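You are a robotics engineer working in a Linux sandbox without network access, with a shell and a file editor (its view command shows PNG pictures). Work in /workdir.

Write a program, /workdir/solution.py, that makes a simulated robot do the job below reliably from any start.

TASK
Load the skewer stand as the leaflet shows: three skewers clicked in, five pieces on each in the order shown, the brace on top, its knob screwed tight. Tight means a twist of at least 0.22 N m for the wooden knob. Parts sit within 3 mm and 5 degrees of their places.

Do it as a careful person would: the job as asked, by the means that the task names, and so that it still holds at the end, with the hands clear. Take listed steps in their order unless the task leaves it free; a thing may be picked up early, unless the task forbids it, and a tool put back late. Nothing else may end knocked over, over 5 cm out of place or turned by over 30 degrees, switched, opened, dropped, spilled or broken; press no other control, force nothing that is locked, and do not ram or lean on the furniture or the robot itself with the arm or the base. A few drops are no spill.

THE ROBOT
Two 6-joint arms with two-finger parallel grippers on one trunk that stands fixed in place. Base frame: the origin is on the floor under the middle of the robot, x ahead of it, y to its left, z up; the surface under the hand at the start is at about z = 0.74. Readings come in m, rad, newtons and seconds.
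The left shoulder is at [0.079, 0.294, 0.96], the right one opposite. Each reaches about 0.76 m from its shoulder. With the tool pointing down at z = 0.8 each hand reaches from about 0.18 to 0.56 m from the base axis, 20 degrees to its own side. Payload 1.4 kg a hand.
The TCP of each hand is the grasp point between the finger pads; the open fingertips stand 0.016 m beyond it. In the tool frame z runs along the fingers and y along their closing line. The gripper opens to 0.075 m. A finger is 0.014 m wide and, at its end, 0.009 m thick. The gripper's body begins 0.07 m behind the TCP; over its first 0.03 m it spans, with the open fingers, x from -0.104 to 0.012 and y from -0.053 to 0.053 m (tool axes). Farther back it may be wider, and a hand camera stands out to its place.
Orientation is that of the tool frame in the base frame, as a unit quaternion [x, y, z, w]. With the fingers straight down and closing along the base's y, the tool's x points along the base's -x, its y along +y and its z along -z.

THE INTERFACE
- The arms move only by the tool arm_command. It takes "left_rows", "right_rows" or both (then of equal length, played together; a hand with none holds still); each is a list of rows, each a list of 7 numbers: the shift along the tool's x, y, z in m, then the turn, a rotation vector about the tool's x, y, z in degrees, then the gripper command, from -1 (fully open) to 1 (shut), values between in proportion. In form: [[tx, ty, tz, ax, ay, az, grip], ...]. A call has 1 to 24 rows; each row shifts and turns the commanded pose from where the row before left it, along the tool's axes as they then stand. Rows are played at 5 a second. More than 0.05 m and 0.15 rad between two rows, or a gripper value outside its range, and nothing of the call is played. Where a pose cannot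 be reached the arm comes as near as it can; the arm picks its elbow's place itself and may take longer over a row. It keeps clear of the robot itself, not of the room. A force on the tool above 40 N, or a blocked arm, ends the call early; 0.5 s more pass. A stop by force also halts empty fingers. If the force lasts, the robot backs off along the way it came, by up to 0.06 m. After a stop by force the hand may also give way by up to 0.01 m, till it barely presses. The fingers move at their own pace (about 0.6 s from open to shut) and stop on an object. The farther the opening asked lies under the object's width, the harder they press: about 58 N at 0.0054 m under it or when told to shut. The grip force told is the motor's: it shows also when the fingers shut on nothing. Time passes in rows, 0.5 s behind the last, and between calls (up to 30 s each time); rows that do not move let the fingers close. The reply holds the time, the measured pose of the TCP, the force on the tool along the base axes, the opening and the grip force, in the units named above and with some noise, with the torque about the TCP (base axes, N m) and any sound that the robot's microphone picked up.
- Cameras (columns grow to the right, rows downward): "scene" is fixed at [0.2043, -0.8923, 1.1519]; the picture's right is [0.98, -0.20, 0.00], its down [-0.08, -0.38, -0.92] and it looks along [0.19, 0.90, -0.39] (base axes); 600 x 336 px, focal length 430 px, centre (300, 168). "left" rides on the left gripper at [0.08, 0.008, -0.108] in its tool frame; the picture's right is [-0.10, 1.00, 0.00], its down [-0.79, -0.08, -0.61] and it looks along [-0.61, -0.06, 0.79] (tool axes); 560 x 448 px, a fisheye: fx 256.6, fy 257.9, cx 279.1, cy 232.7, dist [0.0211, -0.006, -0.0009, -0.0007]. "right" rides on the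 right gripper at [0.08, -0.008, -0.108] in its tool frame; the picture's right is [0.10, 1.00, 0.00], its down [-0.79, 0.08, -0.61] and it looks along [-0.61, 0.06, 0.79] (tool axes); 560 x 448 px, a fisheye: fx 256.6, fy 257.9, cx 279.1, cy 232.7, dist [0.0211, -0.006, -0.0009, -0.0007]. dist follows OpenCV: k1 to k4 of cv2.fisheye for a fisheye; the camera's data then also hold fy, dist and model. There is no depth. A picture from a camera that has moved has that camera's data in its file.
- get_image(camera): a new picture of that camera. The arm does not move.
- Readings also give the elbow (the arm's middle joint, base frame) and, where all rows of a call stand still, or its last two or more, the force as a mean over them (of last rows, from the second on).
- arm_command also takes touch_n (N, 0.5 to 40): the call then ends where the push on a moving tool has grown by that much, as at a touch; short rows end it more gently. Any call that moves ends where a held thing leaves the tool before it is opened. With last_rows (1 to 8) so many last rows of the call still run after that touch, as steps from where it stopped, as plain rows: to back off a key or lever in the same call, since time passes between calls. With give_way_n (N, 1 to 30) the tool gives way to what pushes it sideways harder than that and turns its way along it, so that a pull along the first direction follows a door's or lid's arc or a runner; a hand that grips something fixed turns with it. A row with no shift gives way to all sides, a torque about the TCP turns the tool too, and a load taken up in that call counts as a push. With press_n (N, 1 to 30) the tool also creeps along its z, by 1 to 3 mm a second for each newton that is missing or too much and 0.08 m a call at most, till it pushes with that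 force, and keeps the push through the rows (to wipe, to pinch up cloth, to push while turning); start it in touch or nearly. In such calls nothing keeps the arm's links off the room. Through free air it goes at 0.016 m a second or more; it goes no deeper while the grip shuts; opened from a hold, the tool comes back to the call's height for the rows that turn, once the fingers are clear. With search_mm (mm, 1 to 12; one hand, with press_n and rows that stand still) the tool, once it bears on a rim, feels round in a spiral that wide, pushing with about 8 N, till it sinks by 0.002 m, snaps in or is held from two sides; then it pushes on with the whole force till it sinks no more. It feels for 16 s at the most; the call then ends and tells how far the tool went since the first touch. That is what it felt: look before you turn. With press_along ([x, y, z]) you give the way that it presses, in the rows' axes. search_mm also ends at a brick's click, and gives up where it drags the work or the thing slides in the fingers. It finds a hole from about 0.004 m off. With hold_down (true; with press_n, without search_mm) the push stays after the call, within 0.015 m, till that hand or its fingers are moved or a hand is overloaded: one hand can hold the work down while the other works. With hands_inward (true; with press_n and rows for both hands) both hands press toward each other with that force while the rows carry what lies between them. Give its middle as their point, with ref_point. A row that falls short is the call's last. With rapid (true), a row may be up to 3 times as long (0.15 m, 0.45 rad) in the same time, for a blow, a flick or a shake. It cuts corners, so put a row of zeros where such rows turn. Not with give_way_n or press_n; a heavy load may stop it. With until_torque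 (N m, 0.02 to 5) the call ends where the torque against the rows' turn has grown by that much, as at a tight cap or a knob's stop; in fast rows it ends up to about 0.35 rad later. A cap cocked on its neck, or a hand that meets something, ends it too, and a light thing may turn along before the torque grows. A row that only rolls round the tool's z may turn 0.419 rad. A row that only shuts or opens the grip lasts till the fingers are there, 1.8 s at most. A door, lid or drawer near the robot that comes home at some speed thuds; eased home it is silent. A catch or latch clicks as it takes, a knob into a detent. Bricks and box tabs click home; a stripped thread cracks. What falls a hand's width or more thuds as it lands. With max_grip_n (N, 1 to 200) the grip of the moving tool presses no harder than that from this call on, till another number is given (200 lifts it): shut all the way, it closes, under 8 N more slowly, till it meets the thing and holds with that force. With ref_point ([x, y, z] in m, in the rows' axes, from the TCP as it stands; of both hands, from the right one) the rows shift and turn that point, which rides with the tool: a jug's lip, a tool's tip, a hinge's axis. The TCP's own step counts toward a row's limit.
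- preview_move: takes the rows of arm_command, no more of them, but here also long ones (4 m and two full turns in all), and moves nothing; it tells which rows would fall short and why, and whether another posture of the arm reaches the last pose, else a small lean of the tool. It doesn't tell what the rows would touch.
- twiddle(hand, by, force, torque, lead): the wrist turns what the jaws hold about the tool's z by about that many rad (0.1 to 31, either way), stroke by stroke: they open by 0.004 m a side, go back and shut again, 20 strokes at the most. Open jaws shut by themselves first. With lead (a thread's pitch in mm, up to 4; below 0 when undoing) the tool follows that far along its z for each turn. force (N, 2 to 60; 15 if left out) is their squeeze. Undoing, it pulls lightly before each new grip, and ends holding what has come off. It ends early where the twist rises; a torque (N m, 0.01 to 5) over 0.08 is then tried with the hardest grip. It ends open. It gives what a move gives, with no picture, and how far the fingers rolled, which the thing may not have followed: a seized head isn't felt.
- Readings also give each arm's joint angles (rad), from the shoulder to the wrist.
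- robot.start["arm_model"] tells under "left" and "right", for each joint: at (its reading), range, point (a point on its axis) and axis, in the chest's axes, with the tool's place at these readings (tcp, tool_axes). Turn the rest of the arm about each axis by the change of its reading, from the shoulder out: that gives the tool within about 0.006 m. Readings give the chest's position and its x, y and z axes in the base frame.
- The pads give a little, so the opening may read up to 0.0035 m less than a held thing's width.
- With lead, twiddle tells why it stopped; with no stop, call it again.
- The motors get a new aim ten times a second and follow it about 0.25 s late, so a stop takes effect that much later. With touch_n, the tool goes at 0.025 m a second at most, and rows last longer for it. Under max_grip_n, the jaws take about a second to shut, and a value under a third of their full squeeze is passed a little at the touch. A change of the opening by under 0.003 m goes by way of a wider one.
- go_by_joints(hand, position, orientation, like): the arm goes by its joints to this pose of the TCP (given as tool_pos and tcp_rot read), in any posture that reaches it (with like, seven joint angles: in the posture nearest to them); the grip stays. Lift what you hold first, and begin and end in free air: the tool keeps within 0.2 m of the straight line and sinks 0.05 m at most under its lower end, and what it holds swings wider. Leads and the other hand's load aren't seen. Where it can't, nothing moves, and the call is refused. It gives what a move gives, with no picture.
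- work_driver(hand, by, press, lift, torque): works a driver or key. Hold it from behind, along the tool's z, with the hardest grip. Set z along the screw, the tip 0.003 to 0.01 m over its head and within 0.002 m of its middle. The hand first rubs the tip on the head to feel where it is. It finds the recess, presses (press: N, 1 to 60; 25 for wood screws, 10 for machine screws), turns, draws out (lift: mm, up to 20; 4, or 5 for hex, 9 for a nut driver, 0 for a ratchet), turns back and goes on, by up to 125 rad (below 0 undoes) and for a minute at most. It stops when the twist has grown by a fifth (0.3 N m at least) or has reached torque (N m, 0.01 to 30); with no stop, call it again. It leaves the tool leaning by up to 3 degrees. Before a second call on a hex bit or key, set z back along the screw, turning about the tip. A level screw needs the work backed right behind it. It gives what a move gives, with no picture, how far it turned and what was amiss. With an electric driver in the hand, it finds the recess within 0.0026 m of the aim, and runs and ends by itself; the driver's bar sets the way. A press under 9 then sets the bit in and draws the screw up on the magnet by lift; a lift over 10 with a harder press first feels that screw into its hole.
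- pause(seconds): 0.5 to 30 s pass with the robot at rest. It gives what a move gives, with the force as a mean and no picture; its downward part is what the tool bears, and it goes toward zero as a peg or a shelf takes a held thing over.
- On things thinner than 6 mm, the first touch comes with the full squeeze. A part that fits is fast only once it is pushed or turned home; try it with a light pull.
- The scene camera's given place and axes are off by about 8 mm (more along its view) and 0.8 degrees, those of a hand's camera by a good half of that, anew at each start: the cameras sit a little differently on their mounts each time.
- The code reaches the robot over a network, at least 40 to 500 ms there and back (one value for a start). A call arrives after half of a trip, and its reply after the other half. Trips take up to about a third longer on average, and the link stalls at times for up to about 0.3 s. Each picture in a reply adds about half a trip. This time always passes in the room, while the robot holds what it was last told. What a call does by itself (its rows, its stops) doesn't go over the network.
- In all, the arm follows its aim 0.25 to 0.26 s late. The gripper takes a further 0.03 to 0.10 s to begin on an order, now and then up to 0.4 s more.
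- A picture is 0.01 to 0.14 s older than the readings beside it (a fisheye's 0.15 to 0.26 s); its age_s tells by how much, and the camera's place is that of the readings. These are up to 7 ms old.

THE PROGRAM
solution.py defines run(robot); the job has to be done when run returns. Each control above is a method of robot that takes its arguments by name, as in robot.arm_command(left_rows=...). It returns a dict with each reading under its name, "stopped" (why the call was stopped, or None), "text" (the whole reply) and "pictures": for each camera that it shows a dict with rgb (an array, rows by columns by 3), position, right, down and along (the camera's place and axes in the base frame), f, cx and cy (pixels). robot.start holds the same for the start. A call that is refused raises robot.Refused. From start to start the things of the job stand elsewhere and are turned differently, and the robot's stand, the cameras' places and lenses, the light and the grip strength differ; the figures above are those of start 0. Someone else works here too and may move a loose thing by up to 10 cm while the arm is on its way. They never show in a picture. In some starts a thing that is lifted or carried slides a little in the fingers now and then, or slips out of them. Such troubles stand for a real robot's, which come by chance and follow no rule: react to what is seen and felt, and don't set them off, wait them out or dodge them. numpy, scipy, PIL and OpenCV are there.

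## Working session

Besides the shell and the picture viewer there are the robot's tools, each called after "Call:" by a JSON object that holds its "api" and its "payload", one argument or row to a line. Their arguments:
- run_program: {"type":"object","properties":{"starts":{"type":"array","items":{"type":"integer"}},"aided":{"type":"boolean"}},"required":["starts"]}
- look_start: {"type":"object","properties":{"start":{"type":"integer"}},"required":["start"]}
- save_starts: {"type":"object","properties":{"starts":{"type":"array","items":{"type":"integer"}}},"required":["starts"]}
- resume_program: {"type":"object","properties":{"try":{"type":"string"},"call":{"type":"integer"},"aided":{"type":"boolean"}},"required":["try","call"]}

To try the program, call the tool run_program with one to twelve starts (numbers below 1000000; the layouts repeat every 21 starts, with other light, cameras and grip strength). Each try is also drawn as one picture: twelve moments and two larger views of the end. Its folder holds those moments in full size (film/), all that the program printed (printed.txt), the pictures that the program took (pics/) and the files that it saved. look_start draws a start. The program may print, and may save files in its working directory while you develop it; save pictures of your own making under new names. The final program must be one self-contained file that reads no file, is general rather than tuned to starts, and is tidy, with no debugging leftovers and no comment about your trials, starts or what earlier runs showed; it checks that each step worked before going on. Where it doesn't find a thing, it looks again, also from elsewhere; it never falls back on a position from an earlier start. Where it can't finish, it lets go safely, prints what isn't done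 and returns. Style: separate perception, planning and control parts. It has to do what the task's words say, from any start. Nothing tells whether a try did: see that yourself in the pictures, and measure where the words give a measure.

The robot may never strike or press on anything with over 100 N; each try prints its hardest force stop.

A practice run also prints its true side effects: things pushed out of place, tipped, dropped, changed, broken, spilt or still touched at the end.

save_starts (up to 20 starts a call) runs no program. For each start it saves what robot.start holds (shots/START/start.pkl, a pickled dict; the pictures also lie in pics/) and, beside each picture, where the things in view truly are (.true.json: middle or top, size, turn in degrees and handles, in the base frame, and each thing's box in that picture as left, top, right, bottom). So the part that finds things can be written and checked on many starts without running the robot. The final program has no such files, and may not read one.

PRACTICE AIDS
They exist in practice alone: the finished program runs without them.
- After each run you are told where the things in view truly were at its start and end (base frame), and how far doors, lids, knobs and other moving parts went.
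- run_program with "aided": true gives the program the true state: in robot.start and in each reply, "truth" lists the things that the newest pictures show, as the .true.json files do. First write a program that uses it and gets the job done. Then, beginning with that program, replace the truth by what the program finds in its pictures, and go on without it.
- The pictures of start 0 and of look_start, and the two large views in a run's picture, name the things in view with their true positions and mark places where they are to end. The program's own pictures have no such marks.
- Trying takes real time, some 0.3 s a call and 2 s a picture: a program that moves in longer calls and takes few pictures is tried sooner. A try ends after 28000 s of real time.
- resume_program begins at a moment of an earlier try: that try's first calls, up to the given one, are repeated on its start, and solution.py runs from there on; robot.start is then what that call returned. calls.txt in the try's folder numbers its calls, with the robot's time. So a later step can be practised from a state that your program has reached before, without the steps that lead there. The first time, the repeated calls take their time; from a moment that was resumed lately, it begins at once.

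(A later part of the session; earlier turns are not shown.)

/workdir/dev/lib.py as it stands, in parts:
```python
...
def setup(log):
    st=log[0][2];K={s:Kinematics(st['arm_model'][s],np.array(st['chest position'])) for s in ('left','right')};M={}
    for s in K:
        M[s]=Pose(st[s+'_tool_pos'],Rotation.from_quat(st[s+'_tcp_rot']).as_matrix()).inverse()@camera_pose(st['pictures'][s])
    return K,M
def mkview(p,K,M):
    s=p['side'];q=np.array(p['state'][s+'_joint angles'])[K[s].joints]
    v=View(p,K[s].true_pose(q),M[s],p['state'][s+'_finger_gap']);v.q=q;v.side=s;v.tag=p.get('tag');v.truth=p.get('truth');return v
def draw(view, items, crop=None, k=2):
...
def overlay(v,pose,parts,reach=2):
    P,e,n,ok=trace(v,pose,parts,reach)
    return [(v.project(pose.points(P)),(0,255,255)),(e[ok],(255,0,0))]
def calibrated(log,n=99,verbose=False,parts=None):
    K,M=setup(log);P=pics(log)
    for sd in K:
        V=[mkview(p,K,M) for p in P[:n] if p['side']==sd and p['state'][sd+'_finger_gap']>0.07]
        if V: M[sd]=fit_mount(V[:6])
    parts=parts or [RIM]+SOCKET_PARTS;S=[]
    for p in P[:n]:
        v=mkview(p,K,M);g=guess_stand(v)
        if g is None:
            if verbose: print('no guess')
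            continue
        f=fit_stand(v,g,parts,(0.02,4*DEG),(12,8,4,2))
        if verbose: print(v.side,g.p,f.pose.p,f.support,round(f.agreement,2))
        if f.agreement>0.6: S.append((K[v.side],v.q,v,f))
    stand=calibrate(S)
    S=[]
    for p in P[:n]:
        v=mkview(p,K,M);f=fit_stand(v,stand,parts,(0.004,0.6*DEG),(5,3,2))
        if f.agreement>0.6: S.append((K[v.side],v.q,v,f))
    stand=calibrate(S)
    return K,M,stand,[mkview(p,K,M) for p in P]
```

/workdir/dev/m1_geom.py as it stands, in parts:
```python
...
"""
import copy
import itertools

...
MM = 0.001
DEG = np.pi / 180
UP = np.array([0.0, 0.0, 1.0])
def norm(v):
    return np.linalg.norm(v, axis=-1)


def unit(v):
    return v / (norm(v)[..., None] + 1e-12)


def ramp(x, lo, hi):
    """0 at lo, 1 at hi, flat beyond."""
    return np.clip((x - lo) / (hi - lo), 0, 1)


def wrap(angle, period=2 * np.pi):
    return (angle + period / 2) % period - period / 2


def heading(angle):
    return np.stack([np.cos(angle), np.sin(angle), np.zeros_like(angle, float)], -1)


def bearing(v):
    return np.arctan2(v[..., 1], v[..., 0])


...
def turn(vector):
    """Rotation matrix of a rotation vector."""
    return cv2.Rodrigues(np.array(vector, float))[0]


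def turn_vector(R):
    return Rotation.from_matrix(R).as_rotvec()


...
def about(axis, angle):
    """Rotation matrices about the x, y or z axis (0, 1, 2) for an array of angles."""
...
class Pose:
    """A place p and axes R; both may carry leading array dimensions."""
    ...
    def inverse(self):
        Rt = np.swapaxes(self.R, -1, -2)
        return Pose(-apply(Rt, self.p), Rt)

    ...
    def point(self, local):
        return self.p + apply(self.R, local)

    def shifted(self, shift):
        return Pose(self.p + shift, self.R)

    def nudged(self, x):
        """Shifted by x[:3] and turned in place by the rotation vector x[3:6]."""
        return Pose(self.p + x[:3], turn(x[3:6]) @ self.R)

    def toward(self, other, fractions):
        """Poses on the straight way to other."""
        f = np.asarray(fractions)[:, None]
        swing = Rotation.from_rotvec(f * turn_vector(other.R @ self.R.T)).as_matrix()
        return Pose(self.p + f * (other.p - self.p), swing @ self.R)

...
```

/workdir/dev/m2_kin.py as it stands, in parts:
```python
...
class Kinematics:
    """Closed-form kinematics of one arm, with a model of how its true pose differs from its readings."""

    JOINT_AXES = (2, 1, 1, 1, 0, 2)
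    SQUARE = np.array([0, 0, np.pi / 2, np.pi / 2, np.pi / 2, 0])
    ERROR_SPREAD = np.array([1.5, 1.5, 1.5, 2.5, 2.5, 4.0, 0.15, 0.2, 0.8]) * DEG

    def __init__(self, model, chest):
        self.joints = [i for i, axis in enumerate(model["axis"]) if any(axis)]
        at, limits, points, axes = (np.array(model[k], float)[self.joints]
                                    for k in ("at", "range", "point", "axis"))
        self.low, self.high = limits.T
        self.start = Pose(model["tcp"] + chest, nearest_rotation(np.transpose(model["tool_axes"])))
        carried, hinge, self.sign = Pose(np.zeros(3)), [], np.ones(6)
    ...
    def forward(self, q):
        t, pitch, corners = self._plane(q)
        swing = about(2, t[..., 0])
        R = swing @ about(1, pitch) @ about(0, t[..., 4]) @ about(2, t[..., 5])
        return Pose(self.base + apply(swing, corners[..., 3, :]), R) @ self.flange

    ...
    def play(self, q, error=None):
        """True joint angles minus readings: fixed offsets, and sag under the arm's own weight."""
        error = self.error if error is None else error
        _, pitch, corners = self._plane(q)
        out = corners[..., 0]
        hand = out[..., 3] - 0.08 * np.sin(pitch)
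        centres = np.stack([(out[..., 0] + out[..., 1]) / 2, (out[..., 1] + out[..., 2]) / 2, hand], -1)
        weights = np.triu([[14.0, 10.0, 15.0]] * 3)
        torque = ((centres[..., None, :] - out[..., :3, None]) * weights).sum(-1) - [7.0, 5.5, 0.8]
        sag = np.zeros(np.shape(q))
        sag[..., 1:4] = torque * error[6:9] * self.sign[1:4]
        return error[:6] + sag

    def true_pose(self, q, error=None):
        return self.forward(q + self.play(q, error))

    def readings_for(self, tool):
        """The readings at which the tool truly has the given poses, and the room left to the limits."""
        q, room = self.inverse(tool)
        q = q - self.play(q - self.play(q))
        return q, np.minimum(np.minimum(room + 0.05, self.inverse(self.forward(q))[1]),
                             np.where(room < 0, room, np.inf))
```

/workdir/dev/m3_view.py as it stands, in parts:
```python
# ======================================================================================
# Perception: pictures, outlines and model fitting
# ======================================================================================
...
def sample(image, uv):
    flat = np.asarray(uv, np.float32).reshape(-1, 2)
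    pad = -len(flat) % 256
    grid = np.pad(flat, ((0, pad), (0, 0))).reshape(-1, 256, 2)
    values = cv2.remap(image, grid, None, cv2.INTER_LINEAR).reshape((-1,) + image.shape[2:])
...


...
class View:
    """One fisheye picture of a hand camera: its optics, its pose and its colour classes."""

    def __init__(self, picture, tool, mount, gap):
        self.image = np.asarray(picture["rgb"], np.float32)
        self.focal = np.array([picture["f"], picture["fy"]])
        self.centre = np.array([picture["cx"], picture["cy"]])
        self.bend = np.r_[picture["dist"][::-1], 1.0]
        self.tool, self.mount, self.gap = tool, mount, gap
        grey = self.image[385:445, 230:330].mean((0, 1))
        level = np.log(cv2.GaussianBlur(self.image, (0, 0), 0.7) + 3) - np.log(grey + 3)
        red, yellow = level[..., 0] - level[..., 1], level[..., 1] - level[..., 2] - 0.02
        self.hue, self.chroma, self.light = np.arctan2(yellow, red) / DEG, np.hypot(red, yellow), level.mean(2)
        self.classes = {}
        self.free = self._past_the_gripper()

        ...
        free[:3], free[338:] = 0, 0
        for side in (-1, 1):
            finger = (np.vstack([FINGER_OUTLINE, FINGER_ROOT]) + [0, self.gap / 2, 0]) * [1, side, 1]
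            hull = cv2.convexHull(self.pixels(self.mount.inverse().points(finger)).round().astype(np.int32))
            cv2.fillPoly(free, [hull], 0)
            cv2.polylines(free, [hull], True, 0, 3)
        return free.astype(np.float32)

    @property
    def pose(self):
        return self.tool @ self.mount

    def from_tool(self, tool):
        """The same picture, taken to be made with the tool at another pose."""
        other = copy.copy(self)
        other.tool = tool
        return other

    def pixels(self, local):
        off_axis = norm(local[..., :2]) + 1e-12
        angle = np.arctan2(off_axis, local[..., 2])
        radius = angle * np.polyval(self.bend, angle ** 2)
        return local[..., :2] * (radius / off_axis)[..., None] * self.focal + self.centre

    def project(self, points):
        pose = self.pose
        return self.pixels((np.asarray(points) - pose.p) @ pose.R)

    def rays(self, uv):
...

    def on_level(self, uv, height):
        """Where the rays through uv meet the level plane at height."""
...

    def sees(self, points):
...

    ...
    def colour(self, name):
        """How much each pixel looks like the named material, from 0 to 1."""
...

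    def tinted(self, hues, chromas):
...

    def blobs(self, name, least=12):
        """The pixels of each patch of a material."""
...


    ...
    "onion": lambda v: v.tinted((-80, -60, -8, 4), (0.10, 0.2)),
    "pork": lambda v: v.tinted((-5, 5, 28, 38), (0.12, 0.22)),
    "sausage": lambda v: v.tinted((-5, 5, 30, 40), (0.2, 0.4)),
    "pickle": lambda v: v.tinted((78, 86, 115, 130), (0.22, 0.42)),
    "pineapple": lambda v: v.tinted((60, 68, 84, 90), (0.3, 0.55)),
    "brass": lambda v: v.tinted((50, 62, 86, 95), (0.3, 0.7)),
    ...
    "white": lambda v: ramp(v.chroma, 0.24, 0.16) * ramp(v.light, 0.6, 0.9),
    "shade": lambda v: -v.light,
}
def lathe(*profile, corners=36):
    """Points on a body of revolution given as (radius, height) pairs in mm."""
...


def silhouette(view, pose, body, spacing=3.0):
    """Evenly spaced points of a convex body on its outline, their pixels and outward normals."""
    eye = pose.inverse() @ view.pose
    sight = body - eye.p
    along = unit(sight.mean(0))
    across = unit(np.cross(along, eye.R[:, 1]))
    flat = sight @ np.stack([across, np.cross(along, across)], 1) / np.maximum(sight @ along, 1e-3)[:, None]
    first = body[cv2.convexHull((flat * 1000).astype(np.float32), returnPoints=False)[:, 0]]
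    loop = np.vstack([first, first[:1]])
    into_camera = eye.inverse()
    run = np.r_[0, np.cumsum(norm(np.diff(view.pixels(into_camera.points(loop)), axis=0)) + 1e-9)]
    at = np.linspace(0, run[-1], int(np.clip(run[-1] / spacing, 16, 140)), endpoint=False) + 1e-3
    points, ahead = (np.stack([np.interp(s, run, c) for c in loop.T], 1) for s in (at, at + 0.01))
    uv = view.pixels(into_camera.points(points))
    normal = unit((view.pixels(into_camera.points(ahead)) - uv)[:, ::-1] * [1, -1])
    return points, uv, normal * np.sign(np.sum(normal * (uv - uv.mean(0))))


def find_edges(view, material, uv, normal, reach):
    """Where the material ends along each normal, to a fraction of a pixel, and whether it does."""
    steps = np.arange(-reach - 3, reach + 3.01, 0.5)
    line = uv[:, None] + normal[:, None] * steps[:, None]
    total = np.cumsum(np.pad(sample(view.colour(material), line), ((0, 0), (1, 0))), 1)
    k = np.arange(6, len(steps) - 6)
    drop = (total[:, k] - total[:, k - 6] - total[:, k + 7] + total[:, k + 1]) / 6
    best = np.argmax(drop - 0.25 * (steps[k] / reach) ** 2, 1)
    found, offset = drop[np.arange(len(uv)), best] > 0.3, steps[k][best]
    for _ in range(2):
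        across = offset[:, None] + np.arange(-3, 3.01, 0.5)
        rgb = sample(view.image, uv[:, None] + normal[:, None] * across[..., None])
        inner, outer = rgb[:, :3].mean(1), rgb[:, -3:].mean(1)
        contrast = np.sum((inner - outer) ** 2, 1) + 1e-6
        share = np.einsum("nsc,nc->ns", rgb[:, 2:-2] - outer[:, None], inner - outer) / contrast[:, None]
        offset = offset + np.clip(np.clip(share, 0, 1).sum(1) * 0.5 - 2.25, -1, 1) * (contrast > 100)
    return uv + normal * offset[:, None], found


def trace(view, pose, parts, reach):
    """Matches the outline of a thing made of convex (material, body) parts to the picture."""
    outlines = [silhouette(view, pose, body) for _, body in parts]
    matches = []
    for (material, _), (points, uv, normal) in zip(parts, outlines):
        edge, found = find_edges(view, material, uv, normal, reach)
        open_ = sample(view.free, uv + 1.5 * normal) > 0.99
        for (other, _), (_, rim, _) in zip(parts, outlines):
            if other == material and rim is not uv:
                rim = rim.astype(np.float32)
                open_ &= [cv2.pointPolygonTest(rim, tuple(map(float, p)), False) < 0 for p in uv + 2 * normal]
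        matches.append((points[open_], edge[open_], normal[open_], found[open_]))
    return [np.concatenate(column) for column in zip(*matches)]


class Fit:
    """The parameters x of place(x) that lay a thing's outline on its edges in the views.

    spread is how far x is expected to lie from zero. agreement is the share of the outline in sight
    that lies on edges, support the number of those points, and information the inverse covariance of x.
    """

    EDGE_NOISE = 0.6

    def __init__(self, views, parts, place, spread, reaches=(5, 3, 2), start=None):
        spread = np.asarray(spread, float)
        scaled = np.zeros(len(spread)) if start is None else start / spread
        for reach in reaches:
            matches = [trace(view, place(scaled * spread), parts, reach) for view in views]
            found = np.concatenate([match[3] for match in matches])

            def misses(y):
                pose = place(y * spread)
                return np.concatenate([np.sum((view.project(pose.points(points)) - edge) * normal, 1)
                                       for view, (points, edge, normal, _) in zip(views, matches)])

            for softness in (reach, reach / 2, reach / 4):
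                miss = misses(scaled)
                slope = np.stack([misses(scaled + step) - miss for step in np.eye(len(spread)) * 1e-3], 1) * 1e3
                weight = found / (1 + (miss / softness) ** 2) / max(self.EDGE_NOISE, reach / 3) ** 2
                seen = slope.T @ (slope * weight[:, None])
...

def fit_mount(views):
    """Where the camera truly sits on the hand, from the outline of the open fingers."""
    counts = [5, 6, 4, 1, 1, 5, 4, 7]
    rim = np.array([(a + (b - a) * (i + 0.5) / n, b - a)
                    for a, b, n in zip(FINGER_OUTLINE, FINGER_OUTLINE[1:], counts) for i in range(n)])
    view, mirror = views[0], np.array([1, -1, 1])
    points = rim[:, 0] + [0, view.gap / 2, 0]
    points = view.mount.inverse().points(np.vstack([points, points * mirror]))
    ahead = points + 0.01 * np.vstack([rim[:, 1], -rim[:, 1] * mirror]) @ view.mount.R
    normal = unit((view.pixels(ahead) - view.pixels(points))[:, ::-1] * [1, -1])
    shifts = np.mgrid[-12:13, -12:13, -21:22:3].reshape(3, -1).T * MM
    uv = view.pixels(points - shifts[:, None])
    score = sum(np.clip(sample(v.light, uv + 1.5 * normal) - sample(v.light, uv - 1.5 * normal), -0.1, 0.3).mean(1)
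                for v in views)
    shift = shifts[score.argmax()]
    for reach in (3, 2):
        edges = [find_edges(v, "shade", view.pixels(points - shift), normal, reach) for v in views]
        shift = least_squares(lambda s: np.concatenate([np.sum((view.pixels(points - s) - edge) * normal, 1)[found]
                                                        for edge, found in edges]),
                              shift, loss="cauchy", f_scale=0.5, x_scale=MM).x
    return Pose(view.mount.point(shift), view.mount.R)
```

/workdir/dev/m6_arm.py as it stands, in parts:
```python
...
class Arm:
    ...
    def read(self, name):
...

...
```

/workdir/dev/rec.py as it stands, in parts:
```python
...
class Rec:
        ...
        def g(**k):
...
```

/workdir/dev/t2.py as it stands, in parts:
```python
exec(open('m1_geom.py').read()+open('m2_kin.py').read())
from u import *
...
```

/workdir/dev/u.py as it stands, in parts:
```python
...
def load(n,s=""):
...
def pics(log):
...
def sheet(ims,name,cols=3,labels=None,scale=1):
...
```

View /workdir/v/a.png

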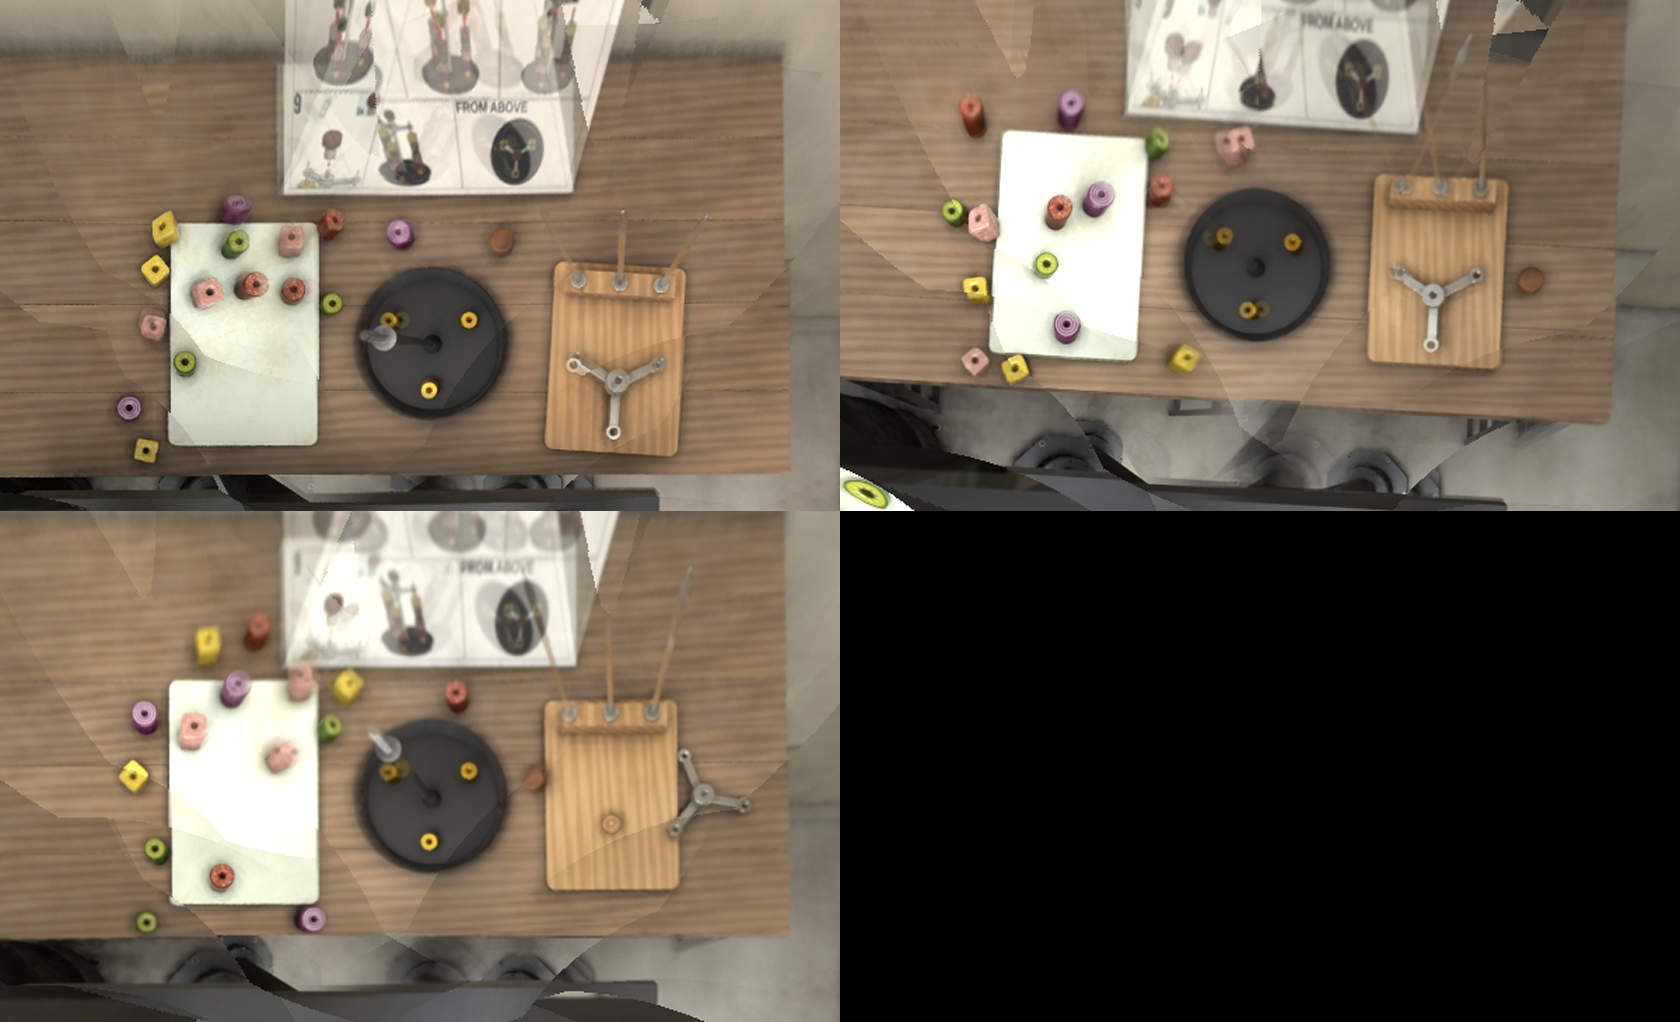

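```bash
cd /workdir/dev; python - <<'EOF'
s=open('m3_view.py').read()
s=s.replace('''    "pork": lambda v: v.tinted((-5, 5, 28, 38), (0.12, 0.22)),
    "sausage": lambda v: v.tinted((-5, 5, 30, 40), (0.2, 0.4)),''','''    "pork": lambda v: v.tinted((-5, 5, 28, 38), (0.12, 0.22)) * ramp(v.chroma, 0.56, 0.44),
    "sausage": lambda v: v.tinted((-5, 5, 30, 40), (0.28, 0.42)),''')
s=s.replace('''    "shade": lambda''','''    "wood": lambda v: v.tinted((40, 47, 62, 70), (0.33, 0.45)) * ramp(v.light, 0.2, 0.6),
    "shade": lambda''')
s=s.replace('''def silhouette(''','''def slab(length, width, corner, *profile):
    """Points on a box with rounded corners; profile gives (inset, height) pairs, all in mm."""
    angles = (np.arange(4)[:, None] + np.linspace(0, 1, 7)).ravel() * np.pi / 2
    centres = np.repeat([[1, 1, 0], [-1, 1, 0], [-1, -1, 0], [1, -1, 0]], 7, 0) * [length / 2 - corner,
                                                                                width / 2 - corner, 0]
    return np.vstack([centres + (corner - inset) * heading(angles) + height * UP for inset, height in profile]) * MM


# A convex part of a thing. Only its outline above floor counts; with no material, any edge will do.
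Part = collections.namedtuple("Part", "material body floor", defaults=[-1.0])


def silhouette(''')
s=s.replace('''    total = np.cumsum(np.pad(sample(view.colour(material), line), ((0, 0), (1, 0))), 1)
    k = np.arange(6, len(steps) - 6)
    drop = (total[:, k] - total[:, k - 6] - total[:, k + 7] + total[:, k + 1]) / 6
''','''    k = np.arange(6, len(steps) - 6)
    if material:
        total = np.cumsum(np.pad(sample(view.colour(material), line), ((0, 0), (1, 0))), 1)
        drop = (total[:, k] - total[:, k - 6] - total[:, k + 7] + total[:, k + 1]) / 6
    else:
        level = np.log(sample(view.image, line) + 20)
        drop = np.tanh(2.5 * norm(level[:, k - 2] - level[:, k + 2]))
''')
a=s.index('def trace(');b=s.index('def fit_mount')
s=s[:a]+'''def trace(view, pose, parts, reach):
    """Matches a thing's outline to the picture: its points, their edges, normals and which were found."""
    outlines = [silhouette(view, pose, part.body) for part in parts]
    matches = []
    for part, (points, uv, normal) in zip(parts, outlines):
        shown = (sample(view.free, uv + 1.5 * normal) > 0.99) & (points[:, 2] > part.floor)
        for other, (_, rim, _) in zip(parts, outlines):
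            if other.material == part.material and other is not part:
                rim = rim.astype(np.float32)
                shown &= [cv2.pointPolygonTest(rim, tuple(map(float, p)), False) < 0 for p in uv + 2 * normal]
        edge, found = find_edges(view, part.material, uv, normal, reach)
        matches.append((points[shown], edge[shown], normal[shown], found[shown]))
    return [np.concatenate(column) for column in zip(*matches)]


def descend(misses, x, reach, edges):
    """Robust Gauss-Newton steps on x, whose prior is the unit normal; the first misses are in pixels."""
    for softness in (reach, reach / 2, reach / 4):
        miss = misses(x)
        slope = np.stack([misses(x + step) - miss for step in np.eye(len(x)) * 1e-4], 1) * 1e4
        weight = np.ones(len(miss))
        weight[:edges] = 1 / (1 + (miss[:edges] / softness) ** 2) / max(0.6, reach / 3) ** 2
        information = slope.T @ (slope * weight[:, None]) + np.eye(len(x))
        x = x - np.linalg.solve(information, slope.T @ (weight * miss) + x)
    return x, information


class Fit:
    """The parameters x of place(x) that lay a thing's outline on its edges in the views.

    spread is how far x is expected to lie from zero. support counts the outline points that lie on
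    edges, agreement is their share of those in sight, and doubt the standard deviation of x.
    """

    def __init__(self, views, parts, place, spread, reaches=(5, 3, 2)):
        spread = np.asarray(spread, float)
        scaled = np.zeros(len(spread))
        for reach in reaches:
            matches = [trace(view, place(scaled * spread), parts, reach) for view in views]
            found = np.concatenate([match[3] for match in matches])

            def misses(y):
                pose = place(y * spread)
                return np.concatenate([np.sum((view.project(pose.points(points)) - edge) * normal, 1)
                                       for view, (points, edge, normal, _) in zip(views, matches)])[found]

            scaled, information = descend(misses, scaled, reach, found.sum())
        self.x, self.pose = scaled * spread, place(scaled * spread)
        self.support = float(np.sum(np.exp(-(misses(scaled) / 1.2) ** 2)))
        self.agreement = self.support / max(len(found), 12)
        self.doubt = np.sqrt(np.diag(np.linalg.inv(information))) * spread


def fit_pose(views, parts, pose, spread, reaches=(5, 3, 2)):
    """Fits a thing near pose; spread is (level shift, height, tilt, turn about the vertical)."""
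    return Fit(views, parts, pose.nudged, np.array(spread)[[0, 0, 1, 2, 2, 3]], reaches)


'''+s[b:]
s=s.replace('''    def __init__(self, picture, tool, mount, gap):''','''    def __init__(self, picture, kin, q, mount, gap):''').replace('''        self.tool, self.mount, self.gap = tool, mount, gap
''','''        self.kin, self.q, self.mount, self.gap = kin, q, mount, gap
        self.pose = kin.true_pose(q) @ mount
''')
a=s.index('    @property\n    def pose(self)');b=s.index('    def pixels(')
s=s[:a]+'''    @property
    def tool(self):
        return self.pose @ self.mount.inverse()

'''+s[b:]
s=s.replace('''        pose = self.pose
        return self.pixels((np.asarray(points) - pose.p) @ pose.R)''','''        return self.pixels((np.asarray(points) - self.pose.p) @ self.pose.R)''')
open('m3_view.py','w').write(s)
s=open('m1_geom.py').read()
s=s.replace("import copy\n","import collections\n")
s=s.replace('''    """Rotation matrix of a rotation vector."""
    return cv2.Rodrigues(np.array(vector, float))[0]''','''    """Rotation matrices of rotation vectors."""
    vector = np.array(vector, float)
    return cv2.Rodrigues(vector)[0] if vector.ndim == 1 else Rotation.from_rotvec(vector).as_matrix()''')
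s=s.replace("return Pose(self.p + x[:3], turn(x[3:6]) @ self.R)","return Pose(self.p + x[..., :3], turn(x[..., 3:6]) @ self.R)")
s=s.replace("swing = Rotation.from_rotvec(f * turn_vector(other.R @ self.R.T)).as_matrix()\n        return Pose(self.p + f * (other.p - self.p), swing @ self.R)","return self.nudged(f * np.r_[other.p - self.p, turn_vector(other.R @ self.R.T)])")
s=s.replace('''# ======================================================================================
# Arm kin''','''XX''') if False else s
s=s.rstrip('\n')+'''


def stack(poses):
    return Pose([pose.p for pose in poses], [pose.R for pose in poses])


'''
open('m1_geom.py','w').write(s)
EOF
tail -c 300 m2_kin.py | cat -A | tail -3
cat > m4_things.py <<'EOF'
# ======================================================================================
# Perception: the things on the table
# ======================================================================================

TABLE = 0.74
BOARD = 10 * MM
ORDER = ("onion", "pork", "pickle", "sausage", "pineapple")

SOCKETS = 64 * MM * heading(np.array([180, 60, -60]) * DEG)
RIM_PARTS = [Part("dark", lathe((107.3, 18), (99, 0), corners=120), 17 * MM)]
SOCKET_PARTS = [Part("brass", lathe((10.6, 5), (10.6, 25)) + at, 12 * MM) for at in SOCKETS]
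STUD_PARTS = [Part(None, lathe((10, 152), (10, 156))), Part(None, lathe((4, 156), (4, 182)))]
BOARD_SIZES = {"white": (320, 210), "wood": (270, 190)}


def on_table(xy, yaw=0.0, height=0.0):
    return Pose([xy[0], xy[1], TABLE + height], about(2, yaw))


def board_parts(name):
    return [Part(name, slab(*BOARD_SIZES[name], 12, (0, 0), (0, 10)), 9 * MM)]


class Kind:
    """One kind of piece: its shape about its middle, and the middling hue and chroma of its skin."""

    def __init__(self, name, width, height, corner, hues, chromas):
        self.name, self.width, self.height, self.hues, self.chromas = name, width * MM, height * MM, hues, chromas
        self.square = corner < width / 2
        rounding = [(2, -height / 2), (0.6, 0.6 - height / 2), (0, 2 - height / 2)]
        self.body = slab(width, width, corner, *rounding, *[(inset, -z) for inset, z in rounding])
        self.parts = [Part(name, self.body), Part("shade", lathe((4.2, height / 2)))]

    def matches(self, view, blob):
        hue, chroma = (np.median(plane[blob[:, 1], blob[:, 0]]) for plane in (view.hue, view.chroma))
        return self.hues[0] < hue < self.hues[1] and self.chromas[0] < chroma < self.chromas[1]


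KINDS = {kind.name: kind for kind in (Kind("onion", 33.3, 17, 16.65, (-48, -15), (0.18, 1.0)),
                                      Kind("pork", 30.4, 26.2, 7, (8, 28), (0.18, 0.38)),
                                      Kind("pickle", 28.6, 18, 14.3, (85, 112), (0.4, 1.3)),
                                      Kind("sausage", 30.9, 22.4, 15.45, (10, 30), (0.38, 0.9)),
                                      Kind("pineapple", 30.1, 20.3, 5, (72, 85), (0.5, 1.3)))}


class Thing:
    """A rigid thing of known outline; spread tells how freely its pose may be adjusted."""

    def __init__(self, parts, pose, spread, kind=None):
        self.parts, self.pose, self.spread, self.kind = parts, pose, np.array(spread)[[0, 0, 1, 2, 2, 3]], kind


def guess_stand(view):
    """A rough pose of the stand, from brass sockets on a dark tray."""
    spots = []
    for blob in view.blobs("brass"):
        spot = view.on_level(blob.mean(0), TABLE + 0.018)
        around = spot + 0.03 * heading(np.arange(12) * np.pi / 6)
        if 0.2 < spot[0] < 0.7 and abs(spot[1]) < 0.45 and view.at("dark", around).mean() > 0.6:
            spots.append(spot)
    disc = lathe((35, 18), (90, 18), corners=18)
    best, least = None, 0.75
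    for a, b in itertools.permutations(spots, 2):
        if abs(norm(b - a) - norm(SOCKETS[1] - SOCKETS[0])) < 0.025:
            yaw = bearing(b - a) - bearing(SOCKETS[1] - SOCKETS[0])
            middle = (a + b) / 2 - about(2, yaw) @ (SOCKETS[0] + SOCKETS[1]) / 2
            pose = on_table(middle, wrap(yaw, 120 * DEG))
            points = pose.points(disc)
            score = view.at("dark", points)[view.sees(points)].sum() / max(view.sees(points).sum(), 20)
            if score > least:
                best, least = pose, score
    return best


def fit_from_afar(view, parts, pose, doubt, reaches):
    """A fixed thing in a picture whose own pose is uncertain by doubt (shift, turn)."""
    relative = view.pose.inverse() @ pose
    return Fit([view], parts, lambda x: view.pose.nudged(-x) @ relative, np.repeat(doubt, 3), reaches)


def plan_view(views, material, height, step):
    """A map of the table: grid points at a height, and how much they look like the material."""
    flat = np.mgrid[0.14:0.86:step, -0.70:0.52:step].transpose(1, 2, 0)
    grid = np.dstack([flat, np.full(flat.shape[:2], TABLE + height)])
    total, weights = 0.0, 1e-9
    for view in views:
        uv, sight = view.project(grid), grid - view.pose.p
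        weight = (sample(view.free, uv) > 0.99) * (sight[..., 2] / norm(sight) ** 2) ** 4
        total, weights = total + sample(view.colour(material), uv) * weight, weights + weight
    return grid, (total / weights).astype(np.float32)


def best_match(grid, plan, pattern, radius, yaws):
    """Where a pattern (a function of x and y: 1 on the material, -1 off it) suits a map best, and how well."""
    step = grid[1, 0, 0] - grid[0, 0, 0]
    count = int(radius / step)
    offsets = np.mgrid[-count:count + 1, -count:count + 1].transpose(1, 2, 0) * step
    best = (-np.inf, None)
    for yaw in yaws:
        wanted = pattern(*np.moveaxis(offsets @ about(2, yaw)[:2, :2], 2, 0))
        kernel = (wanted > 0) / np.sum(wanted > 0) - (wanted < 0) / np.sum(wanted < 0)
        score = cv2.filter2D(plan, -1, kernel.astype(np.float32), borderType=cv2.BORDER_CONSTANT)
        at = np.unravel_index(score.argmax(), score.shape)
        if score[at] > best[0]:
            best = (score[at], Pose(grid[at], about(2, yaw)))
    return best


def find_board(views, name):
    half = np.array(BOARD_SIZES[name]) * MM / 2

    def pattern(x, y):
        outside = np.maximum(abs(x) - half[0], abs(y) - half[1])
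        return -np.sign(outside) * (abs(outside) < 0.03)

    score, pose = best_match(*plan_view(views, name, BOARD, 0.004), pattern, norm(half + 0.03),
                             np.arange(-90, 90, 3) * DEG)
    fit = fit_pose(views, board_parts(name), pose.shifted(-BOARD * UP), (0.01, 1e-5, 1e-5, 3 * DEG), (8, 4))
    return fit.pose if score > 0.4 else None


def spot_pieces(view):
    """(kind, middle) for each patch that has the colour and about the size of a piece on the table."""
    spots = []
    for kind in KINDS.values():
        for blob in view.blobs(kind.name, 30):
            at = view.on_level(blob.mean(0), TABLE + BOARD / 2 + kind.height / 2)
            if kind.matches(view, blob) and 0.14 < at[0] < 0.86 and abs(at[1]) < 0.7:
                rim = silhouette(view, Pose(at), kind.body)[1]
                size = len(blob) / cv2.contourArea(rim.astype(np.float32))
                if 0.55 < size < 1.4 and sample(view.free, rim).mean() > 0.9:
                    spots.append((kind, at))
    return spots


def gather_pieces(views, stand):
    """(kind, middle, views that show it) for each piece, the best attested first."""
    groups = []
    for view in views:
        for kind, at in spot_pieces(view):
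            if norm(stand.points(SOCKETS)[:, :2] - at[:2]).min() < 0.025:
                continue
            sight = at - view.pose.p
            entry = (at, (sight[2] / norm(sight) ** 2) ** 4, view)
            group = next((g for k, g in groups if k is kind and norm(g[0][0] - at) < 0.024), None)
            if group is None:
                groups.append((kind, [entry]))
            else:
                group.append(entry)
                group.sort(key=lambda e: -e[1])
    groups.sort(key=lambda item: -sum(e[1] ** 0.25 for e in item[1]))
    return [(kind, np.average([e[0] for e in group], 0, [e[1] for e in group]), [e[2] for e in group])
            for kind, group in groups]


def fit_flat_piece(views, kind, at, height_doubt, reaches=(5, 3, 2)):
    yaws = np.array([0, 30, 60]) * DEG if kind.square else [0.0]
    spread = (0.006, height_doubt, 1e-4, 25 * DEG if kind.square else 1e-4)
    return max((fit_pose(views, kind.parts, Pose(at, about(2, yaw)), spread, reaches) for yaw in yaws),
               key=lambda fit: fit.support)


def adjust(views, things, reach, matches=None):
    """Bundle adjustment: the arms' joint errors, the views' poses and the things' poses together."""
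    if matches is None:
        matches = [(i, j, trace(view, thing.pose, thing.parts, reach))
                   for i, view in enumerate(views) for j, thing in enumerate(things)]
    rows = [(np.full(found.sum(), i), np.full(found.sum(), j), points[found],
             unit(np.cross(*(views[i].rays(edge[found] + k * normal[found, ::-1] * [1, -1]) for k in (0, 1))))
             @ views[i].pose.R * views[i].focal[0])
            for i, j, (points, edge, normal, found) in matches if found.sum() > max(8, 0.5 * len(found))]
    seen_in, part_of, points, planes = (np.concatenate(column) for column in zip(*rows))
    arms = list(dict.fromkeys(view.kin for view in views))
    q, mounts = np.array([view.q for view in views]), stack([view.mount for view in views])
    places, freedom = stack([thing.pose for thing in things]), np.array([thing.spread for thing in things])
    slack = np.repeat([0.8 * MM, 0.15 * DEG], 3)
    sizes = np.cumsum([len(arms) * len(Kinematics.ERROR_SPREAD), 6 * len(views)])

    def unpack(x):
        errors, strays, moves = np.split(x, sizes)
        errors = errors.reshape(len(arms), -1) * Kinematics.ERROR_SPREAD
        tools = Pose(np.zeros((len(q), 3)), np.zeros((len(q), 3, 3)))
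        for kin, error in zip(arms, errors):
            own = np.array([view.kin is kin for view in views])
            tool = kin.true_pose(q[own], error)
            tools.p[own], tools.R[own] = tool.p, tool.R
        return errors, (tools @ mounts).nudged(strays.reshape(-1, 6) * slack), places.nudged(moves.reshape(-1, 6) * freedom)

    def misses(x):
        _, cameras, poses = unpack(x)
        relative = (cameras[:, None].inverse() @ poses[None])[seen_in, part_of]
        return np.sum(unit(relative.point(points)) * planes, 1)

    start = np.r_[np.concatenate([kin.error / Kinematics.ERROR_SPREAD for kin in arms]),
                  np.zeros(6 * len(views) + 6 * len(things))]
    errors, cameras, poses = unpack(descend(misses, start, reach, len(points))[0])
    for kin, error in zip(arms, errors):
        kin.error = error
    for i, view in enumerate(views):
        view.pose = cameras[i]
    for j, thing in enumerate(things):
        thing.pose = poses[j]


def calibrate(views):
    """Finds the arms' joint errors from the survey; returns the poses of the stand and the boards."""
    parts, sightings, matches = RIM_PARTS + SOCKET_PARTS, [], []
    for i, view in enumerate(views):
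        guess = guess_stand(view)
        fit = guess and fit_from_afar(view, parts, guess, (0.02, 4 * DEG), (12, 8, 4, 2))
        if fit and fit.agreement > 0.55:
            sightings.append(guess)
            matches.append((i, 0, trace(view, fit.pose, parts, 2)))
    if len(sightings) < 3:
        return None
    flat = (0.03, 1e-5, 1e-5, 10 * DEG)
    stand = Thing(parts, on_table(np.median([s.p for s in sightings], 0), bearing(sightings[0].R[:, 0])), flat)
    for reach in (60, 4):
        adjust(views, [stand], reach, [m for m in matches])
    boards = {name: find_board(views, name) for name in BOARD_SIZES}
    boards = {name: Thing(board_parts(name), pose, flat) for name, pose in boards.items() if pose}
    things = [stand, *boards.values()]
    adjust(views, things, 6)
    for kind, at, shown in gather_pieces(views, stand.pose)[:15]:
        fit = fit_flat_piece(shown, kind, at, BOARD / 2, (5, 3))
        if len(shown) > 2 and fit.agreement > 0.6:
            things.append(Thing(kind.parts, fit.pose, (0.02, 3 * MM, 1e-4, 5 * DEG if kind.square else 1e-4), kind))
    for reach in (3, 2):
        adjust(views, things, reach)
    return stand.pose, {name: board.pose for name, board in boards.items()}, things

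EOF
python - <<'EOF'
s=open('/workdir/dev/lib.py').read()
s=s.replace("View(p,K[s].true_pose(q),M[s],p['state'][s+'_finger_gap']);v.q=q;","View(p,K[s],q,M[s],p['state'][s+'_finger_gap']);")
s=s[:s.index('def calibrated')]+'''def calibrated(log,n=99):
    K,M=setup(log);P=pics(log)
    for sd in K:
        V=[mkview(p,K,M) for p in P[:n] if p['side']==sd and p['state'][sd+'_finger_gap']>0.07]
        if V: M[sd]=fit_mount(V[:6])
    V=[mkview(p,K,M) for p in P[:n]]
    res=calibrate(V)
    return K,M,res,V+[mkview(p,K,M) for p in P[n:]]
'''
open('/workdir/dev/lib.py','w').write(s)
EOF
cat > t4.py <<'EOF'
from lib import *
ims=[]
for s in (0,2,7):
    log=load(7,s);t=time.time();K,M,(stand,boards,things),V=calibrated(log)
    T={tuple(t['centre']):t for v in V for t in v.truth}
    print(s,stand.p,bearing(stand.R[:,0])/DEG,time.time()-t,list(T)[0],[(b.p,bearing(b.R[:,0])/DEG) for b in boards.values()])
    for sd in K: print(sd,K[sd].error/DEG)
    C=np.array(list(T))
    print(np.array([(th.pose.p-C[norm(C-th.pose.p).argmin()])*1000 for th in things[3:]]).round(1).T)
    for v in V:
        m=v.kin.true_pose(v.q)@v.mount
        r=[]
        for th in things[:3]:
            P,e,n,ok=trace(v,th.pose,th.parts,2);r.append(np.median(((e-v.project(th.pose.points(P)))*n).sum(1)[ok]) if ok.sum()>5 else 0)
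        print('  ',v.side[0],((v.pose.p-m.p)*1000).round(1),(turn_vector(v.pose.R@m.R.T)/DEG).round(2),np.round(r,2))
    if s==2: ims=[draw(v,sum([overlay(v,th.pose,th.parts) for th in things],[])+overlay(v,stand,STUD_PARTS),k=3)[:900,200:1500] for v in (V[3],V[11])]
sheet(ims,'a',1)
EOF
python t4.py
```

```text
                             np.where(room < 0, room, np.inf))$
$
$
0 [ 0.36  -0.116  0.74 ] 0.3104626492295541 12.16395378112793 (0.365, -0.12, 0.831) [(array([0.373, 0.153, 0.74 ]), np.float64(0.3085079584057298)), (array([ 0.338, -0.381,  0.74 ]), np.float64(-3.7291540129414735))]
left [ 0.263  0.459 -0.535  2.745  1.412 -4.625 -0.009  0.165  0.248]
right [-0.045 -0.499  0.398  1.248 -1.138  1.896  0.058  0.185  0.354]
[[-7.1 -6.5 -7.6 -6.3 -6.5 -6.7 -6.7]
 [ 2.8  3.3  3.6  3.9  3.1  3.2  2.1]
 [ 1.3  0.8  1.9  0.3  1.1  0.6 -0.7]]
   l [ 0.1 -2.1  0.2] [-0.23 -0.1  -0.2 ] [ 0.17 -0.08 -0.23]
   r [-0.1  1.3  0.8] [ 0.03 -0.13  0.12] [ 0.21 -0.37 -0.2 ]
   r [-0.3 -1.6 -0.1] [-0.05 -0.03 -0.1 ] [ 0.15 -0.29 -0.28]
   r [-0.3 -1.8 -2.2] [ 0.12 -0.11 -0.09] [ 0.31 -0.16  0.  ]
   r [ 0.2  1.2 -0.4] [-0.01 -0.01 -0.02] [ 0.33 -0.15 -0.2 ]
   r [-0.1  0.7  0.7] [-0.25  0.23  0.03] [ 0.22 -0.23 -0.19]
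   r [0.6 1.6 1.1] [ 0.07 -0.17  0.2 ] [ 0.1  -0.23 -0.23]
   l [-1.  -0.5  0.9] [-0.17  0.02  0.04] [ 0.17 -0.24 -0.74]
   l [ 0.   0.  -0.2] [ 0.02 -0.18  0.14] [ 0.02 -0.21 -0.81]
   l [ 0.1 -0.3  0. ] [0.12 0.08 0.03] [ 0.17 -0.05 -0.51]
   l [ 0.3 -0.2  0.4] [0.12 0.06 0.02] [ 0.21 -0.09 -0.42]
   l [ 0.5  1.6 -1.4] [ 0.16 -0.15 -0.02] [ 0.31 -0.1  -0.39]
2 [ 0.468 -0.094  0.74 ] -3.3058109761974257 12.141576051712036 (0.465, -0.07, 0.831) [(array([0.498, 0.175, 0.74 ]), np.float64(-3.2803811019532594))]
left [ 2.731 -0.144 -0.572 -4.603 -0.771  0.453  0.012  0.03   0.526]
right [-3.719 -0.39   0.85   1.785 -0.9   -2.752  0.035  0.105  0.347]
[[ 16.   10.   -4.8  23.3]
 [-28.8 -29.9  26.7 -15.1]
 [  0.8   1.3   3.6   0.8]]
   l [ 0.7 -0.6  1.2] [-0.2  -0.12  0.1 ] [ 0.02 -0.07  0.25]
   r [0.3 0.5 0.6] [ 0.2  -0.12  0.06] [-0.1   0.01  0.34]
   r [-0.5 -0.7  0.5] [ 0.02  0.05 -0.14] [-0.15  0.01  0.33]
   r [-0.6 -0.6 -1. ] [-0.2  -0.18 -0.06] [0.1  0.01 0.12]
   r [ 0.8  0.4 -0.8] [-0.23 -0.16 -0.05] [ 0.05  0.19 -0.03]
   r [-0.1  0.2 -0.2] [-0.09 -0.01  0.09] [-0.05  0.    0.  ]
   r [0.3 0.8 0.9] [ 0.39 -0.16  0.13] [-0.11 -0.05  0.36]
   l [-0.5 -1.1  0.9] [-0.12 -0.17 -0.06] [ 0.1  -0.08  0.32]
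   l [-0.6  0.8  0.6] [-0.04 -0.1   0.04] [-0.02 -0.08  0.84]
   l [-0.4  1.   0.1] [0.1  0.12 0.01] [-0.05  0.03  0.31]
   l [ 0.1 -0.3 -0.5] [ 0.11  0.15 -0.03] [ 0.1  -0.04  0.02]
   l [ 0.6 -0.4 -1.4] [ 0.23 -0.19 -0.04] [ 0.11 -0.2   0.  ]
7 [ 0.44  -0.117  0.74 ] 0.8655554404536696 10.182108879089355 (0.421, -0.121, 0.831) [(array([0.445, 0.154, 0.74 ]), np.float64(0.563173089875773)), (array([ 0.446, -0.374,  0.74 ]), np.float64(0.5721728960059478))]
left [-0.717 -0.687 -0.055 -2.65   0.441  1.085  0.095  0.1    0.166]
right [ 0.446 -0.838  0.144 -4.256 -0.152  2.277  0.071  0.068  0.323]
[[13.4 16.9 15.8 16.  11.4 13.7 14.  15.1]
 [ 5.2  2.   4.2  5.7  4.1  4.2  3.5  5.3]
 [ 1.3  0.6  0.3 -0.1  3.   1.7  0.7  0.5]]
   l [ 0.8 -1.   0.9] [-0.18 -0.03 -0.12] [ 0.1   0.06 -0.1 ]
   r [ 0.5 -0.  -0.2] [ 0.04 -0.08 -0.18] [ 0.02 -0.02 -0.24]
   r [0.3 0.1 0.4] [-0.11 -0.14 -0.06] [ 0.17 -0.18 -0.24]
   r [-0.4 -1.3 -1.7] [0.17 0.05 0.05] [ 0.2 -0.1  0. ]
   r [-0.7 -0.2  0.3] [-0.17  0.04 -0.03] [ 0.08  0.04 -0.2 ]
   r [-0.2  0.3  1. ] [-0.19  0.07  0.13] [ 0.17 -0.34 -0.17]
   r [0.5 0.6 0.1] [ 0.09 -0.14  0.11] [ 0.01  0.12 -0.22]
   l [ 0.3 -0.6  0. ] [-0.13 -0.12  0.05] [ 0.01 -0.18 -0.24]
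   l [-0.5 -0.1 -0.7] [-0.15 -0.09  0.11] [-0.13 -0.05 -1.01]
   l [-0.2  1.   0.5] [ 0.14  0.06 -0.08] [-0.05 -0.05 -0.27]
   l [0.2 0.1 0.5] [ 0.14 -0.07 -0.05] [ 0.08 -0.04 -0.04]
   l [-0.6  1.1 -1. ] [ 0.07 -0.09  0.08] [ 0.11 -0.14 -0.18]
```

```bash
cd /workdir/dev; python - <<'EOF'
s=open('m2_kin.py').read()
s=s.replace("ERROR_SPREAD = np.array([1.5, 1.5, 1.5, 2.5, 2.5, 4.0, 0.15, 0.2, 0.8]) * DEG","ERROR_SPREAD = np.r_[np.array([1.5, 1.5, 1.5, 2.5, 2.5, 4.0, 0.3, 0.3, 0.8]) * DEG, [10 * MM] * 3]")
s=s.replace("        return self.forward(q + self.play(q, error))","        error = self.error if error is None else error\n        return self.forward(q + self.play(q, error)).shifted(error[9:])")
s=s.replace("        q, room = self.inverse(tool)\n        q = q - self.play","        q, room = self.inverse(tool.shifted(-self.error[9:]))\n        q = q - self.play")
open('m2_kin.py','w').write(s)
EOF
sed -i 's|print(sd,K\[sd\].error/DEG)|print(sd,K[sd].error[:9]/DEG,K[sd].error[9:]*1000)|' t4.py; python t4.py
```

```text
0 [ 0.36  -0.115  0.74 ] 0.5372930265919464 9.156887292861938 (0.365, -0.12, 0.831) [(array([0.372, 0.154, 0.74 ]), np.float64(0.5353495313534898)), (array([ 0.339, -0.379,  0.74 ]), np.float64(-3.5420243476664015))]
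left [-0.426 -0.108 -0.101  2.904  1.372 -5.073  0.002  0.254  0.3  ] [-1.175 -3.786 -1.162]
right [-0.252 -0.606  0.103  1.73  -1.159  1.477  0.048  0.34   0.492] [ 0.132  3.338 -2.072]
[[-9.  -7.5 -6.9 -9.1 -7.7 -9.2 -8.  -8.8]
 [ 4.5  5.   6.1  5.5  4.8  4.7  5.2  2.7]
 [ 1.4  0.9  0.3  2.   1.3  1.2  0.8 -0.6]]
   l [ 0.6 -1.1  0.3] [-0.12 -0.16 -0.18] [ 0.17 -0.06 -0.34]
   r [0.3 1.1 0.7] [-0.01 -0.15  0.11] [ 0.22 -0.39 -0.18]
   r [ 0.2 -1.4 -0.1] [-0.   -0.09 -0.1 ] [ 0.13 -0.28 -0.31]
   r [-0.6 -1.5 -2.1] [ 0.17 -0.07 -0.06] [ 0.31 -0.19  0.  ]
   r [-0.4  0.6 -0.5] [-0.08  0.05 -0.02] [ 0.32 -0.14 -0.21]
   r [-0.4 -0.   1.1] [-0.25  0.26  0.02] [ 0.21 -0.29 -0.18]
   r [0.9 1.3 1.1] [ 0.02 -0.2   0.16] [ 0.11 -0.25 -0.24]
   l [-0.5 -0.7  0.8] [-0.15 -0.06  0.06] [ 0.11 -0.24 -0.37]
   l [ 0.1  0.3 -0.1] [-0.03 -0.19  0.18] [ 0.05 -0.16 -0.98]
   l [-0.1  0.4  0.2] [0.16 0.13 0.  ] [ 0.12 -0.06 -0.54]
   l [ 0.  -0.   0.5] [ 0.13  0.09 -0.  ] [ 0.17 -0.11 -0.43]
   l [-0.3  1.2 -1.7] [ 0.07 -0.05 -0.07] [ 0.29 -0.16 -0.4 ]
2 [ 0.471 -0.079  0.74 ] -1.14908627029265 7.243274450302124 (0.465, -0.07, 0.831) [(array([0.491, 0.19 , 0.74 ]), np.float64(-1.1167885110786522))]
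left [ 0.458 -0.022  0.054 -5.287 -0.811  0.328 -0.007  0.165  0.481] [-12.001  -1.799   3.495]
right [-1.867 -0.538  0.438  2.378 -0.917 -3.043  0.028  0.204  0.412] [11.013  1.552 -2.87 ]
[[  9.8   7.4  11. ]
 [-11.  -11.3 -10.5]
 [  0.9   1.4   1.7]]
   l [ 0.6 -0.3  1. ] [-0.16 -0.15  0.09] [-0.   -0.07  0.2 ]
   r [0.5 0.3 0.5] [ 0.18 -0.11  0.02] [-0.07  0.    0.33]
   r [-0.2 -0.7  0.5] [ 0.04  0.03 -0.16] [-0.14  0.01  0.34]
   r [-0.8 -0.4 -1. ] [-0.16 -0.16 -0.02] [0.1  0.05 0.11]
   r [ 0.5  0.1 -0.8] [-0.29 -0.14 -0.01] [ 0.05  0.15 -0.03]
   r [-0.2 -0.  -0.1] [-0.08 -0.    0.09] [-0.05  0.    0.  ]
   r [0.4 0.6 0.8] [ 0.36 -0.17  0.09] [-0.09 -0.08  0.37]
   l [-0.7 -1.1  0.8] [-0.1  -0.17 -0.06] [ 0.13 -0.08  0.29]
   l [0.  0.5 0.3] [-0.05 -0.13  0.06] [-0.02 -0.05  0.84]
   l [ 0.1  0.8 -0.3] [0.09 0.13 0.01] [-0.06  0.04  0.34]
   l [-0.2  0.1 -0.5] [ 0.1   0.15 -0.  ] [ 0.1  -0.03  0.04]
   l [ 0.  -0.  -1.3] [ 0.24 -0.12 -0.04] [ 0.09 -0.19  0.  ]
7 [ 0.439 -0.119  0.74 ] 0.5597816604085206 8.816652059555054 (0.421, -0.121, 0.831) [(array([0.446, 0.152, 0.74 ]), np.float64(0.2477657754590355)), (array([ 0.443, -0.377,  0.74 ]), np.float64(0.3134218596107458))]
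left [-0.223 -0.407  0.008 -2.979  0.473  1.253  0.077  0.205  0.077] [1.163 1.606 1.788]
right [ 0.318 -0.811 -0.359 -3.836 -0.13   2.436  0.069  0.101  0.203] [-1.655 -1.352 -2.165]
[[14.2 17.  16.2 15.8 12.8 14.8 15.6 15.3]
 [ 2.3  0.7  1.9  2.8  1.5  1.7  1.3  2.4]
 [ 1.3  0.5  0.3 -0.1  2.9  1.6  0.5  0.5]]
   l [ 0.6 -1.3  0.8] [-0.22 -0.01 -0.15] [ 0.09  0.07 -0.09]
   r [ 0.4  0.  -0.2] [ 0.06 -0.06 -0.18] [ 0.03 -0.   -0.18]
   r [0.2 0.1 0.4] [-0.13 -0.13 -0.06] [ 0.16 -0.18 -0.25]
   r [-0.1 -1.2 -1.6] [0.15 0.02 0.03] [ 0.19 -0.1   0.  ]
   r [-0.3  0.   0.2] [-0.14  0.01 -0.04] [ 0.09  0.06 -0.21]
   r [-0.5  0.4  1.1] [-0.19  0.09  0.16] [ 0.14 -0.35 -0.18]
   r [0.4 0.7 0.1] [ 0.1  -0.13  0.13] [ 0.01  0.09 -0.26]
   l [-0.  -0.5  0.1] [-0.14 -0.09  0.05] [ 0.03 -0.18 -0.21]
   l [-0.3 -0.2 -0.7] [-0.12 -0.08  0.11] [-0.12 -0.06 -0.7 ]
   l [-0.   0.7  0.2] [ 0.14  0.06 -0.08] [-0.04 -0.03 -0.23]
   l [0.2 0.  0.4] [ 0.11 -0.09 -0.04] [ 0.1  -0.03 -0.05]
   l [-0.4  1.3 -0.8] [ 0.11 -0.12  0.11] [ 0.11 -0.12 -0.17]
```

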